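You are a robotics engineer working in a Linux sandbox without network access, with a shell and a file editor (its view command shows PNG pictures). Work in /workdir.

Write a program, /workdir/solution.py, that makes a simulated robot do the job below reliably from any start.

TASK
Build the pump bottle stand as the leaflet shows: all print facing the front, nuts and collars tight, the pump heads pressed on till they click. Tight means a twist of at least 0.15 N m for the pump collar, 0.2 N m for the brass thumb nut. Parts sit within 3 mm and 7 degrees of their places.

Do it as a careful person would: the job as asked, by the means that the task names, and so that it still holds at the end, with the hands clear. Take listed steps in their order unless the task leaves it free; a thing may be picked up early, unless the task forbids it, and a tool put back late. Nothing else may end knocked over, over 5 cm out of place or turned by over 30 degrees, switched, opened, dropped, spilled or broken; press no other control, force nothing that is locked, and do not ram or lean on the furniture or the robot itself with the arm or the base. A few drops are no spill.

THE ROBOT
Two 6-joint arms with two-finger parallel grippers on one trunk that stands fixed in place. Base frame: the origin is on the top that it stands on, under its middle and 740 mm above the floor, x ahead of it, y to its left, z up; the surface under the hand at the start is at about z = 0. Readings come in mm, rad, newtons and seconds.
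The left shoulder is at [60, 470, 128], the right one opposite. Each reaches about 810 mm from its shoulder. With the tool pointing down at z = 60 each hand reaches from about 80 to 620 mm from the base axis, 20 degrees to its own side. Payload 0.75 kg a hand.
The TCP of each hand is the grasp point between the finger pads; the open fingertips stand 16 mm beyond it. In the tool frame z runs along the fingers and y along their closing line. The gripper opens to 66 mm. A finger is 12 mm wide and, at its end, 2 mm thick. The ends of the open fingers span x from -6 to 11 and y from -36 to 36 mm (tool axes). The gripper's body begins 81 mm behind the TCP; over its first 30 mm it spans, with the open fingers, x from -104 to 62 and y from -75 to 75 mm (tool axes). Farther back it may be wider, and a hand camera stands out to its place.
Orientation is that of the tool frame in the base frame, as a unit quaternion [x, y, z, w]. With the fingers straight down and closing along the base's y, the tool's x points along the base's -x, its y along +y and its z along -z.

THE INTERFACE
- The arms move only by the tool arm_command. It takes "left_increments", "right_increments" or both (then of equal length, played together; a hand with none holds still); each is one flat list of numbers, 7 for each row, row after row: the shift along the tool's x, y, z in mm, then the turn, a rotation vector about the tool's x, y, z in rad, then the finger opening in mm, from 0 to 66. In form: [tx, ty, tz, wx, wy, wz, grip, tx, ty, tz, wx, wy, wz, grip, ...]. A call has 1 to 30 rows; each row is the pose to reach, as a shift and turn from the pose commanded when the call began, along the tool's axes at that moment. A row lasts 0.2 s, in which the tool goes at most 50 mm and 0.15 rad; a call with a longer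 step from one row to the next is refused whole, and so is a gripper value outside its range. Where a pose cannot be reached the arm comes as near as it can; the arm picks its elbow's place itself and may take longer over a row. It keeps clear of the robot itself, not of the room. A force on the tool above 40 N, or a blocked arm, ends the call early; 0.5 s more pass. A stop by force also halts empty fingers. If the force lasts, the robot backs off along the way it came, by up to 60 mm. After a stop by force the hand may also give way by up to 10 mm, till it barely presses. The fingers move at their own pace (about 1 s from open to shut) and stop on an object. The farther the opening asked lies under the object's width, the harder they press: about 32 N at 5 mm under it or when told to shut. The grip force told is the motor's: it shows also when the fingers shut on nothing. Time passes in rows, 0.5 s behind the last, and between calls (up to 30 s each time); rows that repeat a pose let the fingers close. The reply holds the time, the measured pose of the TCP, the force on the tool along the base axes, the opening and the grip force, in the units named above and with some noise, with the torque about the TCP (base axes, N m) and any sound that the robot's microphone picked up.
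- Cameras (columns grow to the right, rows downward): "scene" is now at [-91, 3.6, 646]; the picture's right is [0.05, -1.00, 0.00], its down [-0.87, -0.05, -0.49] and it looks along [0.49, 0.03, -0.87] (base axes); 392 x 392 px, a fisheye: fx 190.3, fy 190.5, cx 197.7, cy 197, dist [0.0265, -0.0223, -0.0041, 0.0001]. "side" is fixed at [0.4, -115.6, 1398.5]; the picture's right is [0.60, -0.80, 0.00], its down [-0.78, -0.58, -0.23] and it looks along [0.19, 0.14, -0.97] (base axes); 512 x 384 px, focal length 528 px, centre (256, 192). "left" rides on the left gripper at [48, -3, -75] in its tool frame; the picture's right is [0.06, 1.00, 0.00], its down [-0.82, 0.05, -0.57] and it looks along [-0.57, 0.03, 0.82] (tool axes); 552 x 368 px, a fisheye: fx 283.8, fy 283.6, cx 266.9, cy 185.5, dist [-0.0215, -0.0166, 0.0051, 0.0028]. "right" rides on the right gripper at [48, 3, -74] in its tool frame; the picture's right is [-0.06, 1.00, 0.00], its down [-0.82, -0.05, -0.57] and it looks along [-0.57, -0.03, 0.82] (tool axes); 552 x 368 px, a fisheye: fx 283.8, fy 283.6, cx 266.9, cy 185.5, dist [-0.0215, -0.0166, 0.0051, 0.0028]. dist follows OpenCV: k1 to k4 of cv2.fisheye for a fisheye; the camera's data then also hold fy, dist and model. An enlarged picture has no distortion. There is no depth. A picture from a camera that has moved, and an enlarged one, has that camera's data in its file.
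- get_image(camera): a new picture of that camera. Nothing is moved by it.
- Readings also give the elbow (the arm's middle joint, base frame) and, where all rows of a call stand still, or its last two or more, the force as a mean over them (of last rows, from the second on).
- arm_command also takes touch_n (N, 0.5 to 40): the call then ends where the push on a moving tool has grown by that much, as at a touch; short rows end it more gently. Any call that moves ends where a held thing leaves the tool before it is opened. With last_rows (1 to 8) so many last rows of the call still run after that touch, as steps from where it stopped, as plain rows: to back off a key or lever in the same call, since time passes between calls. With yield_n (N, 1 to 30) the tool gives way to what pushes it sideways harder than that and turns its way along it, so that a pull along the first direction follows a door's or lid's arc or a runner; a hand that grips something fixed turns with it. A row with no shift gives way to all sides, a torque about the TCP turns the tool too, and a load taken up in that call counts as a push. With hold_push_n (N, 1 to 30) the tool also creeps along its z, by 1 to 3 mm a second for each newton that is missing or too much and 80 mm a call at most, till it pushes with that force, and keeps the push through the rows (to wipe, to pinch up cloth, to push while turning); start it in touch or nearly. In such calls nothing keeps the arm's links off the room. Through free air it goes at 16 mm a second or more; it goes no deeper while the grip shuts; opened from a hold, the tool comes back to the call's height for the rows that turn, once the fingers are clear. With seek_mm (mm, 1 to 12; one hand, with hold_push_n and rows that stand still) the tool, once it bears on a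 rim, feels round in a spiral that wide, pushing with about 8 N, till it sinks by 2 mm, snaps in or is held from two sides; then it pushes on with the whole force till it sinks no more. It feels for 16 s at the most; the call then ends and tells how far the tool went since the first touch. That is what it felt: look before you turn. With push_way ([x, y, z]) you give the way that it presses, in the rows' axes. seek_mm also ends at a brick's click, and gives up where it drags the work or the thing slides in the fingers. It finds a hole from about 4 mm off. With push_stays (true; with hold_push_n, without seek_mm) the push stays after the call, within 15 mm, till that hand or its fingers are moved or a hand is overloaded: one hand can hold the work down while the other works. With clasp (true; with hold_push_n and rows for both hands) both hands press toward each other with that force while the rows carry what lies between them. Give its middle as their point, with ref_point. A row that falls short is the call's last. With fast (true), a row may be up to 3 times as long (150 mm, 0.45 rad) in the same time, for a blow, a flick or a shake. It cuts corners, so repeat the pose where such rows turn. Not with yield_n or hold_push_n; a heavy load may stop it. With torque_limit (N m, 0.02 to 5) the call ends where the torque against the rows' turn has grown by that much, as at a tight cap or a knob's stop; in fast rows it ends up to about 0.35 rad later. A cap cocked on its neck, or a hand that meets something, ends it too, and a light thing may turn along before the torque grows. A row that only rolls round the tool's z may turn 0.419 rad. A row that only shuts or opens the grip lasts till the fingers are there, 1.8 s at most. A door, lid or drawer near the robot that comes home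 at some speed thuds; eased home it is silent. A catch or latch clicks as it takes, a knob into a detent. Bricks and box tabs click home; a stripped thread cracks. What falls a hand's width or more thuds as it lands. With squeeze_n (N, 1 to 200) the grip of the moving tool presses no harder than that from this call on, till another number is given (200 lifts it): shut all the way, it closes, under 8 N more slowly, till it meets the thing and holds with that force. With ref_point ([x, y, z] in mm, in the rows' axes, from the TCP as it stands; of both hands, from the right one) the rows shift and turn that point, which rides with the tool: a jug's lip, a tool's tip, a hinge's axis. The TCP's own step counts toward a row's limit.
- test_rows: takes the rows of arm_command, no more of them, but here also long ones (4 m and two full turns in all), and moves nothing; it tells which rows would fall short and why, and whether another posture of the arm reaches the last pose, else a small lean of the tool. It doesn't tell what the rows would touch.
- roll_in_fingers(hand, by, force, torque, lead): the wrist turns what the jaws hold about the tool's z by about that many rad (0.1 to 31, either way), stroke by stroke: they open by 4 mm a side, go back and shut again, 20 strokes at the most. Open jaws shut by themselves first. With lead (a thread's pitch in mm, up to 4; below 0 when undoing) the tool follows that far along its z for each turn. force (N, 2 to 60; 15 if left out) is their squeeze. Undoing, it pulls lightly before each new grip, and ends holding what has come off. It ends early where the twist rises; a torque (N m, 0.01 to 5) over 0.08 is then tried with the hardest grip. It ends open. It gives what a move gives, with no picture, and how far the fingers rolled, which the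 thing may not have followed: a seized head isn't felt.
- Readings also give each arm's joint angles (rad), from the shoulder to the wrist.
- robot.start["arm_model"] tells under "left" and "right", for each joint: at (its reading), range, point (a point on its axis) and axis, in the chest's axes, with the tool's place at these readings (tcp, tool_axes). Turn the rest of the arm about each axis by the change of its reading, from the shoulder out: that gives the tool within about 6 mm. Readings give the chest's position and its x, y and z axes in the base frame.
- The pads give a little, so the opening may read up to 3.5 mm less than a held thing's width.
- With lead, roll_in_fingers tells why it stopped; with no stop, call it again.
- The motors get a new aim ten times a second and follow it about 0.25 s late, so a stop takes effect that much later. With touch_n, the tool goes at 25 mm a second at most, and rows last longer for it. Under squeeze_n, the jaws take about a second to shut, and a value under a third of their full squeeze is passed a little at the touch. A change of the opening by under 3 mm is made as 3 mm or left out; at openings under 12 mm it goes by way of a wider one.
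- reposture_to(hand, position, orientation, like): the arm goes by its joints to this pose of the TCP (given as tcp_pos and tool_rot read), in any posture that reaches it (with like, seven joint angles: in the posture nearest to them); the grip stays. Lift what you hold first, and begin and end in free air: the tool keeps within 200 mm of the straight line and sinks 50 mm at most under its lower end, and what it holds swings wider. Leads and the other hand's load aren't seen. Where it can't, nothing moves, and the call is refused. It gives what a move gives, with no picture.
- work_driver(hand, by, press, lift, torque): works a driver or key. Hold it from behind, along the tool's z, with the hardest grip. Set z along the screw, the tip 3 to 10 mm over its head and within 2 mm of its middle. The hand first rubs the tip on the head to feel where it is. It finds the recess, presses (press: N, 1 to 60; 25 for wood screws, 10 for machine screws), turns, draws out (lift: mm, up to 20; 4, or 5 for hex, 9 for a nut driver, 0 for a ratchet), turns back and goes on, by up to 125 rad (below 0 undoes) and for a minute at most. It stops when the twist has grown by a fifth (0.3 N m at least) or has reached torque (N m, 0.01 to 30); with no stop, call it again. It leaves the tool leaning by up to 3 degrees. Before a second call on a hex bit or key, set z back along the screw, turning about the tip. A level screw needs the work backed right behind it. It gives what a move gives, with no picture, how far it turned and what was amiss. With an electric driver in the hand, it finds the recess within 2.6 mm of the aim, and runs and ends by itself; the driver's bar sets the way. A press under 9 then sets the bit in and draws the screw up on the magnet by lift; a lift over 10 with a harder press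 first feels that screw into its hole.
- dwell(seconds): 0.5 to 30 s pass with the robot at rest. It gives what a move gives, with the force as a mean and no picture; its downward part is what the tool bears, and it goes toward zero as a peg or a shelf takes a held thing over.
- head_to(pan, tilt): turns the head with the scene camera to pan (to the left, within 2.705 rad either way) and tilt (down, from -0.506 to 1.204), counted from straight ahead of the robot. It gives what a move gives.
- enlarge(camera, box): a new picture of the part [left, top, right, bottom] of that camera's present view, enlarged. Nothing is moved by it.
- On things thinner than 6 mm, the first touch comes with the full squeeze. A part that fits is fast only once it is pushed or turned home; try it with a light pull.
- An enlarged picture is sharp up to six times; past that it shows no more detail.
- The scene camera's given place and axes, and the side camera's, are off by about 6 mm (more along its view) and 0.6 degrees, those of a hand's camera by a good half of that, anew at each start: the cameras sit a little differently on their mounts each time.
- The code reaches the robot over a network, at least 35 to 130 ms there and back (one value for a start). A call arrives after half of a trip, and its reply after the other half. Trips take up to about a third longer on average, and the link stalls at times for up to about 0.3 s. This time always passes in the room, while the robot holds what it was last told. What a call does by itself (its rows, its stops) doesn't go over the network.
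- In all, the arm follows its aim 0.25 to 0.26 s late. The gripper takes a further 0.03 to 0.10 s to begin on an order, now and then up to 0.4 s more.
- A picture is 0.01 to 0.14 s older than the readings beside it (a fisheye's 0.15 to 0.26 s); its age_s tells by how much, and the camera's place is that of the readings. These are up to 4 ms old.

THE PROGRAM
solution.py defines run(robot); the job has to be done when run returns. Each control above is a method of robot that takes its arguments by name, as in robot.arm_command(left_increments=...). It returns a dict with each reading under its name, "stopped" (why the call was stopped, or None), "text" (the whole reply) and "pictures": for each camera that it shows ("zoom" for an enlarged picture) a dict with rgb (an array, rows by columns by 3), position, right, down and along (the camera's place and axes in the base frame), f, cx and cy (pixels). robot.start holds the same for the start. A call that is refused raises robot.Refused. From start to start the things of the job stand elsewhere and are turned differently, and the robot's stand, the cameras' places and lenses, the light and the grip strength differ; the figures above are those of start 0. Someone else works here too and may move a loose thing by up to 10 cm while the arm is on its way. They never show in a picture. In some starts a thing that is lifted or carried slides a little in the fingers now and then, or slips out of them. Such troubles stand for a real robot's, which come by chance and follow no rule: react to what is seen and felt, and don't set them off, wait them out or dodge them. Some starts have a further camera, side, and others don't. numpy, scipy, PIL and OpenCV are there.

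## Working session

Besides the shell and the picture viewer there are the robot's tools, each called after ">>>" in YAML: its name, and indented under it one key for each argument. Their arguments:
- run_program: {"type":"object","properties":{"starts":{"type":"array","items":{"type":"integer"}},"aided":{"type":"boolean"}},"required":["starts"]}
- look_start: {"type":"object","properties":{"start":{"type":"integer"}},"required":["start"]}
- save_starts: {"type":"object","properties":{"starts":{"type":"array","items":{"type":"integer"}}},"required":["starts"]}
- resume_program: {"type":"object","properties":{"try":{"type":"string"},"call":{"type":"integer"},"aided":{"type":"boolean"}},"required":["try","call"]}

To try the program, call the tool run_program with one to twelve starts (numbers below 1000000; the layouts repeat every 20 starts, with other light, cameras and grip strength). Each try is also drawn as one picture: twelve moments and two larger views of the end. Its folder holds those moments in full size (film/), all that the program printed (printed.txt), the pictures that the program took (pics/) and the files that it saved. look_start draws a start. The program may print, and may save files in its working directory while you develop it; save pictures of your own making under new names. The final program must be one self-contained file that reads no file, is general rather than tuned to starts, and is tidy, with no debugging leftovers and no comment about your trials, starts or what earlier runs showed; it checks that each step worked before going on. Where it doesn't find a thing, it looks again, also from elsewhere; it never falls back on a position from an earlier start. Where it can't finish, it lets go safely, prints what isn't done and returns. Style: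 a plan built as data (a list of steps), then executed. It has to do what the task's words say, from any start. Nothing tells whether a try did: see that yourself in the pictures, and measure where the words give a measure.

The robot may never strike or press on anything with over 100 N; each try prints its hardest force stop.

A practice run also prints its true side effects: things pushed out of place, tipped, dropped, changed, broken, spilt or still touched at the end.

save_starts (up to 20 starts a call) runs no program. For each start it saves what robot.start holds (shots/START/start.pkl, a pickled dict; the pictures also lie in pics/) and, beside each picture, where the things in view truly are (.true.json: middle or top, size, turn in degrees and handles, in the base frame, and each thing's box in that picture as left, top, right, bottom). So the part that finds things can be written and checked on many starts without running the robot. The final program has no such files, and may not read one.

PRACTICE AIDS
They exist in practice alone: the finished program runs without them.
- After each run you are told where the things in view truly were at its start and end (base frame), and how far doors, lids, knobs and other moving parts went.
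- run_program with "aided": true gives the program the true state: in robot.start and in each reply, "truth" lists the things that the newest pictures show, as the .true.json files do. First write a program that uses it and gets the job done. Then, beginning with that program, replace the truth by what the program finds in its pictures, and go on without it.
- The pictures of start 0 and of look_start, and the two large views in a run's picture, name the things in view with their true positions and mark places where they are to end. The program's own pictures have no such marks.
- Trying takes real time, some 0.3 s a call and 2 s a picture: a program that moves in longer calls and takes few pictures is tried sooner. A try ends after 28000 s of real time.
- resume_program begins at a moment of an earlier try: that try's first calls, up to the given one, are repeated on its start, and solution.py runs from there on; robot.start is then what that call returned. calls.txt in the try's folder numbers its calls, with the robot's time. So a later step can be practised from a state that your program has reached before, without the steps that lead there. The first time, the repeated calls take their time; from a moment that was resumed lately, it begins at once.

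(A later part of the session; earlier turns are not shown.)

```bash
cd /workdir; cat src/p8*
```

```text
# ---------------------------------------------------------------- finding things

class Thing:
    """A thing whose pose is tracked: in the room, in a hand or on the stand."""

    def __init__(self, name, kind, belief, colour=None):
        self.name, self.kind, self.belief, self.colour = name, kind, belief, colour
        self.parent, self.base, self.pivot = None, None, None
        self.printed, self.home, self.seated, self.astray = None, None, False, False
        belief.reset(self, np.zeros(6))

    def put(self, T, doubt, parent=None, pivot=None):
        """Start anew from a pose in the parent's frame.

        The doubt gives the standard deviations of a shift (mm) and a turn (degrees) along and
        about the axes of the pivot. That is the thing's own frame unless another is given, or
        a level one in its middle if it has fallen over.
        """
        if pivot is None:
            pivot = flat(*apply(T, self.kind.middle)) if tilt_of(T) > 0.3 else T
        self.parent, self.pivot = parent, pivot
        self.base, self.seated = inv(self.pivot) @ T, False
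        self.belief.reset(self, np.zeros(6))
        self.loosen(doubt)

    def loosen(self, doubt):
        """Allow that it has moved by about so much."""
        spin = DEG if self.kind.period or abs(self.base[2, 2]) < 0.95 else 0.0
        self.belief.fade(self, 1.0, np.multiply(doubt, [1, 1, 1, DEG, DEG, spin]))

    def lose(self):
        self.parent, self.base, self.seated = None, None, False

    @property
    def known(self):
        return self.base is not None and getattr(self.parent, 'known', True)

    @property
    def local(self):
        return self.pivot @ twist(self.belief[self]) @ self.base

    @property
    def T(self):
        if isinstance(self.parent, Arm):
            return self.parent.tool @ self.local
        return self.parent.T @ self.local if self.parent else self.local

    @property
    def points(self):
        return apply(self.T, self.kind.shape.edges[:, :3])


def stages(size):
    """Multiples of a standard deviation to try, where one of them makes so many search steps."""
    count = min(10, int(1.25 * size))
    return np.arange(-count, count + 1) * 2.5 / max(count, 1)


class Eyes:
    """Takes pictures and draws from them what they tell about things and arms."""

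    def __init__(self, robot, belief, things):
        self.robot, self.belief, self.things = robot, belief, things
        self.lenses = {name: View(picture, colour_cast(picture))
                       for name, picture in robot.start['pictures'].items()}
        belief.reset('scene', [7, 7, 9] + [0.014] * 3)
        belief.reset('glance', np.zeros(6))

    def turn_head(self, pan, tilt):
        self.robot.head_to(pan=pan, tilt=tilt)
        self.lenses['scene'] = self.picture('scene')

    def picture(self, camera, points=None, arm=None):
        """A picture, enlarged to hold these points (camera frame) where that helps."""
        lens = self.lenses[camera]
        if points is not None:
            pixels = np.clip(lens.project(points), 0, lens.size)
            low, high = pixels.min(0), pixels.max(0)
            size = max((high - low).max() + 8, lens.size[0] / (4 if arm else 6))
            if size < 0.8 * lens.size[1]:
                corner = np.clip((low + high - size) / 2, 0, lens.size - size)
                box = [int(v) for v in np.r_[corner, np.floor(corner) + size]]
                reply = self.robot.enlarge(camera=camera, box=box)
                return View(reply['pictures']['zoom'], lens.cast, arm)
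        return View(self.robot.get_image(camera=camera)['pictures'][camera], lens.cast, arm)

    def overview(self, middle, half):
        """The scene camera's picture of the room around a point."""
        points = np.array(middle) + half * circle(4)
        to_camera = inv(self.camera(self.lenses['scene']))
        return self.picture('scene', apply(to_camera, points))

    def camera(self, view):
        if view.arm:
            return view.arm.true_pose(view.joints) @ view.arm.true_mount()
        return view.T @ twist(self.belief['scene'])

    def screens(self, view, thing):
        """The fingers and the other known things, as the view has them."""
        to_camera = inv(self.camera(view))
        found = [(other.kind.shape, to_camera @ other.T) for other in self.things
                 if other is not thing and other.known
                 and not (other.seated and other.parent is thing)]
        if view.arm:
            found.append((finger_solids(view.opening), inv(view.arm.true_mount())))
        return found

    def gauge_fingers(self, arm):
        """Learn from the finger ends where the camera sits on the hand."""
        shape = finger_edges(arm.opening)
        view = self.picture(arm.name, apply(inv(arm.mount), shape.edges[:, :3]), arm)
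        fit = self.match(view, shape, lambda: inv(arm.true_mount()), arm.keys[3:], ())
        return self.accept(fit, 0.88)

    def shoot(self, arm, points, margin=5.0):
        """A hand's picture of these points in the room."""
        arm.age_calibration(arm.q)
        points = apply(inv(arm.tool @ arm.true_mount()), points)
        around = margin * np.vstack([np.eye(3), -np.eye(3)])[:, None]
        return self.picture(arm.name, (points + around).reshape(-1, 3), arm)

    def look(self, arm, thing, *doubts, margin=8.0):
        """Measure a thing in a new picture of a hand; gives the view if it matched."""
        view = self.shoot(arm, thing.points, margin)
        return view if self.measure(view, thing, *doubts) else None

    def measure(self, view, thing, *doubts):
        """Match a thing near where it is believed to be, and keep the result if it is good.

        The doubts are ways in which it may have moved, the likeliest first.
        """
        best, cov = None, self.belief.cov
        for doubt in doubts or [np.zeros(6)]:
            self.belief.cov = cov.copy()
            thing.loosen(doubt)
            fit = self.try_fit(view, thing)
            if fit and fit.surprise < 6 and (best is None or fit.share > best.share + 0.06):
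                best = fit
            if best and best.share > 0.88:
                break
        self.belief.cov = cov
        return self.accept(best, 0.55)

    def try_fit(self, view, thing, start=None):
        arm = view.arm
        if arm and thing.parent is arm:
            keys, predict = [arm.keys[3], thing], lambda: inv(arm.true_mount()) @ thing.local
        else:
            keys = (arm.keys if arm else ['scene']) + [thing]
            keys += [thing.parent] * isinstance(thing.parent, Thing)
            predict = lambda: inv(self.camera(view)) @ thing.T
        return self.match(view, self.laden(thing), predict, keys, self.screens(view, thing), start)

    def laden(self, thing):
        """The shape of a thing with all that sits on it."""
        shape = Shape()
        shape.join(thing.kind.shape, flat())
        for other in self.things:
            if other.seated and other.parent is thing:
                shape.join(other.kind.shape, other.local)
        return shape

    def accept(self, fit, share):
        good = fit is not None and fit.share >= share
        if good:
            self.belief.mean, self.belief.cov = fit.mean, fit.cov
        return good

    def match(self, view, shape, nominal, keys, screens, start=None):
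        belief = self.belief
        belief.reset('glance', [0.08 if view.arm else 0.8] * 3 + [0.001] * 3)

        def predict():
            return nominal() @ twist(belief['glance'])

        keys = keys + ['glance']
        seen, slopes = belief.slopes(predict, keys)
        points = view.samples(shape, seen, screens)[0]
        if len(points) < 15:
            return None
        points = apply(seen, points)
        scale = view.focal[0] / np.median(points[:, 2] if view.fisheye is None else norm(points))
        fine = max(0.8, 0.14 * scale)
        step = 0.0
        if start is None:
            cov = slopes @ belief.cov @ slopes.T
            start, step = self.rough(view, shape, seen, cov, points, scale, screens)
        blurs = [*np.geomspace(max(2.5 * fine, 1.5 * step), fine, 4), fine]
        return belief.fit(predict, keys, lambda T, blur: view.pull(shape, T, blur, screens),
                          start, blurs)

    @staticmethod
    def rough(view, shape, seen, cov, points, scale, screens):
        """The best pose on a grid over the uncertain shifts and the least known turn, and its step (px)."""
        middle = points.mean(0)
        at_middle = np.hstack([np.eye(3), np.cross(np.eye(3), middle).T])
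        shift_cov = at_middle @ cov @ at_middle.T
        to_pixels = (view.project(middle + 0.01 * np.eye(3)) - view.project(middle)).T / 0.01
        pixel_cov = to_pixels @ shift_cov @ to_pixels.T
        reach = 3.5 * math.sqrt(np.linalg.eigvalsh(pixel_cov)[-1])
        spins, axes = np.linalg.eigh(cov[3:, 3:])
        spread, lever, ray = math.sqrt(spins[-1]), scale * norm(points - middle).max(), unit(middle)
        depth = (ray @ np.linalg.solve(shift_cov, ray)) ** -0.5
        swing, zoom = lever * spread, lever * depth / norm(middle)
        if max(reach, 2.5 * swing, 2.5 * zoom) < 4:
            return seen, 0.0
        step = max(1.5, reach / 25)
        line = np.arange(-int(reach / step), int(reach / step) + 1) * step
        offsets = grid(line, line)
        weighted = offsets @ np.linalg.inv(pixel_cov)
        distance = (weighted * offsets).sum(1)
        shifts = (weighted @ to_pixels @ shift_cov)[distance < 13]
        best, best_score = seen, -1.0
        for spin, dive in grid(*(stages(size / step) for size in (swing, zoom))):
            turned = (flat(*middle + dive * depth * ray) @ turn(spin * spread * axes[:, -1])
                      @ flat(*-middle) @ seen)
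            scores = view.sweep(shape, turned, shifts, math.ceil(step), screens)
            scores -= 0.004 * (distance[distance < 13] + spin ** 2 + dive ** 2)
            if scores.max() > best_score:
                best, best_score = flat(*shifts[scores.argmax()]) @ turned, scores.max()
        return best, step

    def candidates(self, view, thing, rest):
        """Scored poses on the table at which the thing, resting in the pose rest, may be seen."""
        kind, to_camera = thing.kind, inv(self.camera(view))
        places = grid(np.arange(70, 530, 3), np.arange(-600, 600, 3), [0])
        middles = apply(to_camera, places + apply(rest, kind.middle))
        places = places[view.inside(view.project(middles)) & (middles[:, 2] > 0)]
        period = kind.period if tilt_of(rest) < 0.1 else 2 * math.pi
        size = norm(apply(rest, kind.shape.edges[:, :3])[:, :2]).max()
        found = []
        for yaw in np.linspace(0, period, max(1, round(period * size / 6)), endpoint=False):
            T = flat(yaw=yaw) @ rest
            near = places
            for part in np.array_split(apply(T, kind.core), 2):
                share = view.shows(thing.colour, apply(to_camera, near[:, None] + part)).mean(1)
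                near = near[share > 0.55]
            cells = np.floor(near / 120) @ [1, 100, 0]
            for cell in np.unique(cells):
                spots = near[cells == cell]
                middle = spots.mean(0)
                scores = view.sweep(kind.shape, to_camera @ flat(*middle) @ T,
                                    (spots - middle) @ to_camera[:3, :3].T, 2)
                for i in np.argsort(-scores)[:12]:
                    found.append((scores[i], view, flat(*spots[i]) @ T))
        return found

    def find(self, views, thing, rests, doubt):
        """Search the views for a thing where they show no other known thing."""
        thing.lose()
        core = thing.kind.core
        found = [c for view in views for rest in rests for c in self.candidates(view, thing, rest)]
        tried, best = [], None
        for score, view, T in sorted((c for c in found if c[0] > 0.42), key=lambda c: -c[0]):
            points = apply(T, core)
            if any(norm(points - other).max() < 20 for other in tried):
                continue
            if self.covered(view, thing, points, 3.0).mean() > 0.4:
                continue
            tried.append(points)
            thing.put(T, doubt)
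            fit = self.try_fit(view, thing)
            if fit and fit.surprise < 6:
                colour = view.shows(thing.colour, apply(fit.seen, core)).mean()
                worth = fit.share + 0.3 * colour + 0.5 * score
                if colour > 0.5 and (best is None or worth > best[0]):
                    best = worth, view, T, fit.seen
            if len(tried) == 5:
                break
        if best:
            _, view, T, seen = best
            thing.put(T, doubt)
            thing.loosen(level(60, 20))
            if self.accept(self.try_fit(view, thing, seen), 0.65):
                return view
        thing.lose()
        return None

    def identify(self, view, thing):
        """Tell from a close view whether a thing stands or how it lies; False if it isn't seen."""
        kind, middle, best = thing.kind, apply(thing.T, thing.kind.middle), None
        doubt, first = level(5, 12, 2.5, 1.5), yaw_of(thing.T)
        for rest in [kind.resting(0), *kind.falls]:
            period = kind.period if abs(rest[2, 2]) > 0.95 else 2 * math.pi
            for yaw in first + np.arange(0, max(period - 0.01, 0.01), 45 * DEG):
                T = flat(*middle[:2], 0, yaw) @ rest
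                thing.put(T, doubt)
                fit = self.try_fit(view, thing)
                if fit and fit.surprise < 6:
                    colour = view.shows(thing.colour, apply(fit.seen, kind.core)).mean()
                    worth = fit.share + 0.2 * colour + 0.04 * (tilt_of(T) < 0.3)
                    if best is None or worth > best[0]:
                        best = worth, T, fit.seen
        if best:
            thing.put(best[1], doubt)
        return best and self.accept(self.try_fit(view, thing, best[2]), 0.65)

    def covered(self, view, thing, points, margin):
        """Which points in the room the view has inside or behind something else."""
        points = apply(inv(self.camera(view)), points)
        hidden = ~view.inside(view.project(points))
        for shape, T in self.screens(view, thing):
            hidden |= shape.hides(inv(T)[:3, 3], apply(inv(T), points), margin)
        return hidden

    def read_print(self, view, thing):
        """Note which sides of a thing show lettering in the view, and which are blank."""
        camera = self.camera(view)
        for side in range(len(thing.printed)):
            T = thing.T @ flat(yaw=side * thing.kind.period)
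            points = apply(T, thing.kind.lettering)
            hidden = self.covered(view, thing, points[:, ::8].reshape(-1, 3), 1.0)
            seen = ~hidden.reshape(len(points), -1).any(1)
            if seen.mean() > 0.6 and unit(camera[:3, 3] - points.mean((0, 1))) @ T[:3, 1] < -0.12:
                grain = np.percentile(view.grain(apply(inv(camera), points[seen])), 85)
                thing.printed[side] += np.clip(grain / 0.025 - 1, -1, 1) * (1 if view.arm else 0.4)
```

```bash
cd /workdir; sed -n 1,400p src/p9*
```

```text
# ---------------------------------------------------------------- how each part is handled

def grip(height, yaw, lean=0):
    """A tool pose in a part's frame, with the finger ends at that height (angles in degrees)."""
    return downward(0, 0, height, yaw * DEG, lean * DEG) @ flat(z=-FINGER_END)


# store: its height in the tray; seat: its y and z on the stand; entry and floor: how far over
# its seat it meets the stand, and how far down it goes by itself; top: its height; width: its
# width in the fingers; same: the turn after which it looks the same; aside: a shift of the tool
# that lets the camera see past it.
Handling = namedtuple('Handling', 'store seat entry floor top width same grips aside')

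ANY_TURN, NO_TURN = 15 * DEG, 360 * DEG
HANDLING = {
    SIGN: Handling(TRAY_FLOOR, (SLOT_Y, 8), 8, 0.5, 26, 46, NO_TURN,
                   [grip(13, 90, 15), grip(15, 90, 8) @ flat(-4), grip(17, 90) @ flat(-6)], (0, 0)),
    BOTTLE: Handling(TRAY_FLOOR, (0, 8), 14, 1, 122, 24, NO_TURN,
                     [grip(104, yaw) for yaw in (90, 115, 65)], (0, 0)),
    BAR: Handling(15, (0, 109), 20.5, 4, 5, 38, 180 * DEG,
                  [grip(-1, 180), grip(-1, 180, 12)], (0, 45)),
    THUMB_NUT: Handling(TRAY_FLOOR, (0, 113.3), 10.5, 4.5, 22, 25, ANY_TURN,
                        [grip(7, -90)], (-28, 0)),
    PUMP_BODY: Handling(RACK_TOP, (0, 130.5), 100, 1.5, 32, 13, ANY_TURN, [grip(6, -90, 10)], (0, 0)),
    PUMP_COLLAR: Handling(TRAY_FLOOR, (0, 122), 40.5, 4.5, 17, 32, ANY_TURN,
                          [grip(4, -90)], (-28, 0)),
    PUMP_HEAD: Handling(TRAY_FLOOR, (0, 150.5), 12, 6, 25, 25, NO_TURN,
                        [grip(13, -90, lean) for lean in (-5, 0, 5)], (-28, 0))}


# The height at which a part that has fallen over is gripped to stand it up.
WAIST = {BOTTLE: 111, THUMB_NUT: 15, PUMP_COLLAR: 10, PUMP_HEAD: 19.5}


def level(side, yaw, height=0.0, tilt=0.0):
    """A doubt about a thing that stands on something."""
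    return [side, side, height, tilt, tilt, yaw]


FOUND, NUDGED, SHOVED, MOVED = level(3, 4, 0.3, 0.1), level(1, 1), level(8, 8), level(35, 12)
FOUND_ASTRAY, JUST_GRIPPED = level(3, 4, 2.5, 1), [1.2, 0.4, 1.2, 0.7, 1.5, 1.5]
SLIDES = ([0.4, 0.1, 0.4, 0.2, 0.5, 0.5], [2, 0.3, 2, 0.5, 2, 12], [2, 0.3, 2, 0.5, 12, 2],
          [5, 0.5, 6, 2, 4, 4])
TABLE_VIEWS = [((300, 0, 0), 200), ((330, 300, 0), 210), ((330, -300, 0), 210)]
SEARCH_ORDER = (BOTTLE, BAR, SIGN, PUMP_BODY, RACK, THUMB_NUT, PUMP_HEAD, PUMP_COLLAR)
SEARCH_SPOTS = [(300, 320), (400, 250), (350, 60), (200, 120)]
OTHER_VIEWS = [(0, 0, 0), (-25, 10, 25), (15, -25, 35)]
WORK_X, WORK_Y, WORK_YAW, TURNING_X = 245.0, 8.0, 160 * DEG, 285.0
LIGHT_GRIP, FULL_GRIP, TWIST = 15, 200, 0.3
ATTEMPTS = 6


class Builder:
    """Carries out the steps of the plan."""

    def __init__(self, robot, plan):
        self.robot, self.plan, self.belief = robot, plan, Belief()
        self.troubles = Trouble, robot.Refused, np.linalg.LinAlgError
        self.arms = {name: Arm(name, self.belief, robot) for name in MOUNTS}
        self.parts = {step.name: Thing(step.name, step.kind, self.belief, step.colour)
                      for step in plan}
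        self.stand = self.parts['stand']
        self.rack = Thing('rack', RACK, self.belief, 'grey')
        self.things = [*self.parts.values(), self.rack]
        self.eyes = Eyes(robot, self.belief, self.things)

    def of_kind(self, kind):
        return [part for part in self.parts.values() if part.kind is kind]

    def carry_out(self, step):
        """Try a step till it has worked; tells whether it has."""
        for attempt in range(ATTEMPTS):
            try:
                if attempt:
                    self.recover(step)
                step.action(self, step)
                return True
            except self.troubles as trouble:
                print(f'{step.name}: {trouble}')
        return False

    def finish(self):
        """Put down what is still held and take both hands away."""
        for arm in self.arms.values():
            for action in (self.withdraw, self.put_back, self.park):
                try:
                    action(arm)
                except self.troubles as trouble:
                    print(f'{arm.name} hand: {trouble}')

    # ------------------------------------------------------------ getting about

    def ceiling(self):
        """A height that clears everything on the table."""
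        tops = [thing.points[:, 2].max() for thing in self.parts.values()
                if thing.known and not isinstance(thing.parent, Arm)]
        return max([STUD_TOP + 15] + tops) + 18

    def cruise(self, arm, T, **options):
        """Go up, across over everything, and down to T."""
        height = self.ceiling()
        if arm.lowest(arm.tool)[2] < height - 8:
            arm.travel(arm.raised(arm.tool, height), pace=15)
        above = arm.raised(T, height)
        if not arm.aim_known:
            arm.restore_aim(arm.q - arm.lag(arm.q))
        arm.travel(above, T, **options)

    def park(self, arm):
        if norm((arm.tool - arm.parking)[:3, 3]) > 40:
            self.cruise(arm, arm.parking)

    def take(self, hand):
        """Give the room over the table to one arm."""
        self.park(self.arms['right' if hand == 'left' else 'left'])
        return self.arms[hand]

    def clearance(self, T, points, but, floor=0.0):
        """How far these points of the tool at T stay from the floor and the other things."""
        points = apply(T, np.vstack(points))
        gaps = [points[:, 2].min() - floor]
        for thing in self.things:
            if thing is not but and thing.known:
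                local = apply(inv(thing.T), points)
                gaps += [(local @ planes[:, :3].T + planes[:, 3]).max(1).min()
                         for planes in thing.kind.shape.solids]
        return min(gaps)

    # ------------------------------------------------------------ finding

    def survey(self):
        """Clear the view and look for everything that is neither held nor on the stand."""
        for arm in self.arms.values():
            self.park(arm)
        views = [self.eyes.overview(*where) for where in TABLE_VIEWS]
        untouched = not any(arm.calibrated for arm in self.arms.values())
        loose = [thing for kind in SEARCH_ORDER for thing in self.things
                 if thing.kind is kind and thing.parent in (None, self.rack)]
        for thing in loose:
            thing.lose()
        if not self.stand.known:
            self.spot(views, self.stand, FOUND)
        for thing in loose:
            self.spot(views, thing, FOUND if untouched else FOUND_ASTRAY)
        for pump in self.of_kind(PUMP_BODY):
            if pump in loose and pump.known and self.rack.known and pump.T[2, 3] > RACK_TOP - 10:
                pump.put(inv(self.rack.T) @ pump.T, FOUND, self.rack)

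    def spot(self, views, part, doubt):
        """Search the views for a part, and note where it has its print; tells whether found."""
        store = flat(z=HANDLING[part.kind].store if part.kind in HANDLING else 0)
        view = self.eyes.find(views, part, [store], doubt)
        if view is None and doubt is FOUND_ASTRAY:
            view = self.eyes.find(views, part, part.kind.falls, doubt)
        if view and part.kind.lettering is not None:
            part.printed = np.zeros(round(2 * math.pi / part.kind.period))
            self.eyes.read_print(view, part)
        return view is not None

    def locate(self, part):
        """Find a part whose place is not known: from the head, else with the hands' cameras."""
        if not part.known:
            self.survey()
        if part.known:
            return
        doubt = FOUND if part is self.stand else FOUND_ASTRAY
        for hand, (x, y) in itertools.product(self.arms, SEARCH_SPOTS):
            arm = self.take(hand)
            place = np.array([x, y * arm.side, 0])
            T = downward(*place[:2], 210, math.atan2(*(place - arm.shoulder)[1::-1]))
            if arm.held is None:
                self.cruise(arm, arm.within_reach(T @ flat(15)), grip=66, rest=2)
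                if self.spot([self.eyes.shoot(arm, place + 130 * circle(8))], part, doubt):
                    return
        raise Trouble(f'the {part.name} is not found')

    def calibrate(self, arm):
        """Look at the stand from several sides, which shows the arm's errors."""
        before = self.belief.mean.copy(), self.belief.cov.copy()
        middle, seen, gauged = self.stand.T[:3, 3], 0, False
        heading = math.atan2(*(middle - arm.shoulder)[1::-1])
        for swing, z, lean in ((35, 200, 0), (-35, 200, 0), (-105, 190, 0), (-15, 180, 20),
                               (85, 180, 10)):
            T = downward(*middle[:2], z, heading + arm.side * swing * DEG, lean * DEG)
            T = arm.within_reach(flat(*(30 * unit(arm.shoulder - middle))[:2]) @ T @ flat(40))
            self.cruise(arm, T, grip=66, rest=2)
            gauged = gauged or self.eyes.gauge_fingers(arm)
            seen += self.eyes.look(arm, self.stand) is not None
        self.park(arm)
        arm.calibrated = seen >= 4 and self.eyes.measure(self.eyes.overview(*TABLE_VIEWS[0]),
                                                         self.stand)
        if not arm.calibrated:
            self.belief.mean, self.belief.cov = before
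            raise Trouble('the stand is not where it was seen')

    # ------------------------------------------------------------ after trouble

    def recover(self, step):
        """Get the hands clear and find out where the stand and the step's part are now."""
        part = self.parts[step.name]
        for arm in self.arms.values():
            self.withdraw(arm)
            self.park(arm)
        if self.stand.known:
            view = self.eyes.overview(self.stand.T[:3, 3], 250)
            if not self.eyes.measure(view, self.stand, NUDGED, SHOVED, MOVED):
                self.stand.lose()
        self.locate(self.stand)
        if part is self.stand:
            return
        arm = self.arms[step.hand]
        if arm.held and not self.eyes.look(arm, part, *SLIDES, margin=20):
            self.put_back(arm)
        if part.parent is self.stand:
            self.look_over(arm, step)
        elif arm.held is None:
            part.lose()
            part.astray = True

    def withdraw(self, arm):
        """Stop pressing and open an empty hand; a part that has fallen out counts as lost."""
        arm.relax()
        part = arm.held
        if part and arm.opening < HANDLING[part.kind].width - 6:
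            step = next(step for step in self.plan if step.name == part.name)
            if norm((part.T - self.goal(step))[:2, 3]) < 15:
                part.put(self.seat(step), level(1, 3, 3, 2), self.stand)
            else:
                part.lose()
            arm.held = None
        if arm.held is None and arm.grip == 0:
            arm.set_grip(arm.opening + 12, squeeze_n=FULL_GRIP)

    def put_back(self, arm):
        """Set a held part down where it was taken from."""
        part = arm.held
        if part:
            T = part.home @ inv(part.local)
            self.cruise(arm, arm.within_reach(flat(z=HANDLING[part.kind].entry + 10) @ T))
            self.set_down(arm, arm.within_reach(T), 12)

    def set_down(self, arm, T, wider):
        """Lower the held part till it bears on what is under it, and let go."""
        part = arm.held
        arm.travel(flat(z=6) @ T, pace=6)
        arm.settle(flat(z=6) @ T, side=2, height=2, angle=2 * DEG)
        arm.lower(flat(z=-4) @ T)
        arm.relax()
        arm.set_grip(arm.opening + wider)
        arm.held = None
        part.put(T @ part.local, SHOVED)

    def look_over(self, arm, step):
        """Measure anew a part that is believed to be at its seat; it may turn out to be lost."""
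        part, how = self.parts[step.name], HANDLING[step.kind]
        part.put(flat(z=max(self.gap(step), 0) / 2) @ self.seat(step), level(0.7, 2, 3, 1.5), self.stand)
        for x, y, rise in OTHER_VIEWS:
            T = self.stand.T @ self.seat(step) @ how.grips[0] @ flat(15 + x, how.aside[1] + y)
            self.cruise(arm, arm.raised(T, part.points[:, 2].max() + 25 + rise), grip=66, rest=2)
            if self.see_on_stand(arm, step):
                return
        part.lose()

    # ------------------------------------------------------------ the stand

    def set_up(self, step):
        """Walk the stand, post by post, to where both arms reach all of it."""
        if not self.stand.known:
            self.eyes.turn_head(0.0, 1.0)
            for arm in self.arms.values():
                arm.restore_aim(arm.joints_for(arm.parking))
        bar = self.parts['locking bar']
        for thing in (self.stand, bar, self.rack):
            self.locate(thing)
        for hand, arm in self.arms.items():
            if not arm.calibrated:
                self.calibrate(self.take(hand))
        left, right = bar.T[1, 3] - 140, self.rack.T[1, 3] + 125
        goal = flat(WORK_X, np.clip(WORK_Y, right + 100, left - 90), 0, WORK_YAW)
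        posts = np.array([-POST_X * X, POST_X * X])
        for _ in range(16):
            T, aim = self.stand.T, goal
            swing = wrap(WORK_YAW - yaw_of(T))
            if abs(swing) > 25 * DEG:
                stride = (35 + 25 * abs(T[0, 0])) * DEG
                yaw = yaw_of(T) + np.clip(swing, -stride, stride)
                across = min(1, 1.5 * abs(math.sin(yaw)))
                aim = flat(TURNING_X, across * (left + right) / 2, 0, yaw)
            off = norm(apply(aim, posts) - apply(T, posts))
            if aim is goal and off.max() < 10:
                return
            self.drag_post(posts[off.argmax()], apply(aim, posts[off.argmax()]))
        raise Trouble('the stand does not get to its place')

    def drag_post(self, post, place):
        """Pull one post to a place, along the jaws' line; the stand swings about its other end."""
        stand, start = self.stand, apply(self.stand.T, post)
        arm = self.take(min(self.arms.values(), key=lambda arm: max(
            norm(point - arm.shoulder) for point in (start, place))).name)
        facing = np.cross(place - start, Z)
        facing *= np.sign(facing @ (X + unit(start - arm.shoulder)))
        hold = grip(46, math.atan2(facing[1], facing[0]) / DEG) @ flat(-3)

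        def over(point, height=0.0):
            return arm.within_reach(flat(*point[:2], height) @ hold)

        self.cruise(arm, over(start, 105), grip=44, rest=2)
        self.see_stand(arm)
        start = apply(stand.T, post)
        arm.travel(over(start, 60), over(start), pace=12)
        arm.settle(over(start), side=1.5, height=5, angle=3 * DEG)
        arm.set_grip(0)
        if arm.opening < 5:
            raise Trouble('the grip on a post failed')
        arm.travel(over(place, 8), pace=10, free=False)
        for _ in range(3):
            if norm((over(place) - arm.tool)[:2, 3]) > 4:
                arm.play([arm.aim + 0.8 * (arm.joints_to_reach(over(place)) - arm.q)] * 2)
        end = place + (arm.tool - over(place))[:3, 3] * [1, 1, 0]
        arm.travel(over(end), free=False)
        arm.set_grip(44)
        tail = apply(stand.T, -1.1 * post)
        for point in np.linspace(start, end, 20):
            ahead = unit(point - tail)
            tail = point - 2.1 * POST_X * ahead
        yaw = math.atan2(*(ahead * np.sign(post[0]))[1::-1])
        stand.put(flat(*end[:2], 0, yaw) @ flat(*-post), level(8, 4))
        arm.travel(over(end, 115), pace=15, rest=2)
        self.see_stand(arm)

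    def see_stand(self, arm):
        if not self.eyes.look(arm, self.stand, NUDGED, SHOVED):
            raise Trouble('the stand is not where it was seen')

    # ------------------------------------------------------------ picking up

    def seat(self, step):
        """Where a part belongs, in the stand's frame."""
        return flat(step.x, *HANDLING[step.kind].seat)

    def choose_grip(self, arm, part, step):
        """A turn of the part's frame and a grip that suit both its place and its seat."""
        how, choices = HANDLING[part.kind], []
        seat = self.stand.T @ self.seat(step)
        hand = finger_points(how.width + 12), GRIPPER_FACE
        front = 0 if part.printed is None else part.printed.argmax() * part.kind.period
        for rank, hold in enumerate(how.grips):
            for angle in front + np.arange(0, 2 * math.pi - 0.01, how.same):
                T = part.T @ flat(yaw=angle) @ hold
                if all(arm.can_reach(flat(z=z) @ P) for P in (T, seat @ hold) for z in (0, 30)):
                    room = min(self.clearance(flat(z=z) @ T, hand, part) for z in (0, 20))
                    roll = abs(arm.joints_for(T)[5])
                    choices.append((rank + 0.3 * roll + max(0, 5 - room), angle, rank))
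        for _, angle, rank in sorted(choices):
            if not arm.meets_robot(part.T @ flat(yaw=angle) @ how.grips[rank]):
                return flat(yaw=angle), how.grips[rank]
        raise Trouble(f'the {part.name} is out of reach')

    def pick(self, arm, part, step):
        how = HANDLING[part.kind]
        for _ in range(5):
            spin, hold = self.choose_grip(arm, part, step)
            clear = how.top - apply(hold, FINGER_END * Z)[2]
            T = arm.within_reach(flat(z=clear + 40) @ part.T @ spin @ hold @ flat(18))
            self.cruise(arm, T, grip=min(66, how.width + 20), rest=2)
            view = self.eyes.look(arm, part, NUDGED, SHOVED, margin=15)
            if not view:
                raise Trouble(f'the {part.name} is not where it was seen')
            if part.printed is None:
                break
            front, before = part.printed.argmax(), part.printed.max()
            self.eyes.read_print(view, part)
            if part.printed[front] > before + 0.3:
                part.printed = np.roll(part.printed, -front)
                part.base, spin = part.base @ spin, flat()
                break
            part.printed[front] = min(part.printed[front], before - 0.5)
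        else:
            raise Trouble(f'no print is seen on the {part.name}')
        self.grasp(arm, part, spin, hold, clear + 8, Z)

    def grasp(self, arm, part, spin, hold, distance, way):
        """Come in from that far along the way, grip the part and lift it."""
        how = HANDLING[part.kind]

        def over(height):
            return flat(*height * way) @ part.T @ spin @ hold

        arm.travel(over(distance), pace=12, rest=2, grip=how.width + 12)
        if not self.eyes.look(arm, part, level(0.5, 0.5), SHOVED):
            raise Trouble(f'the {part.name} is not where it was seen')
        arm.settle(over(distance), side=1.2, height=4, angle=1.5 * DEG)
        arm.travel(over(0), pace=8)
        arm.settle(over(0), side=1.5, height=1.5, angle=1.5 * DEG)
        arm.set_grip(0)
        if not -4.5 < arm.opening - how.width < 2:
            raise Trouble(f'the grip on the {part.name} failed')
        if part.parent is not self.stand:
```

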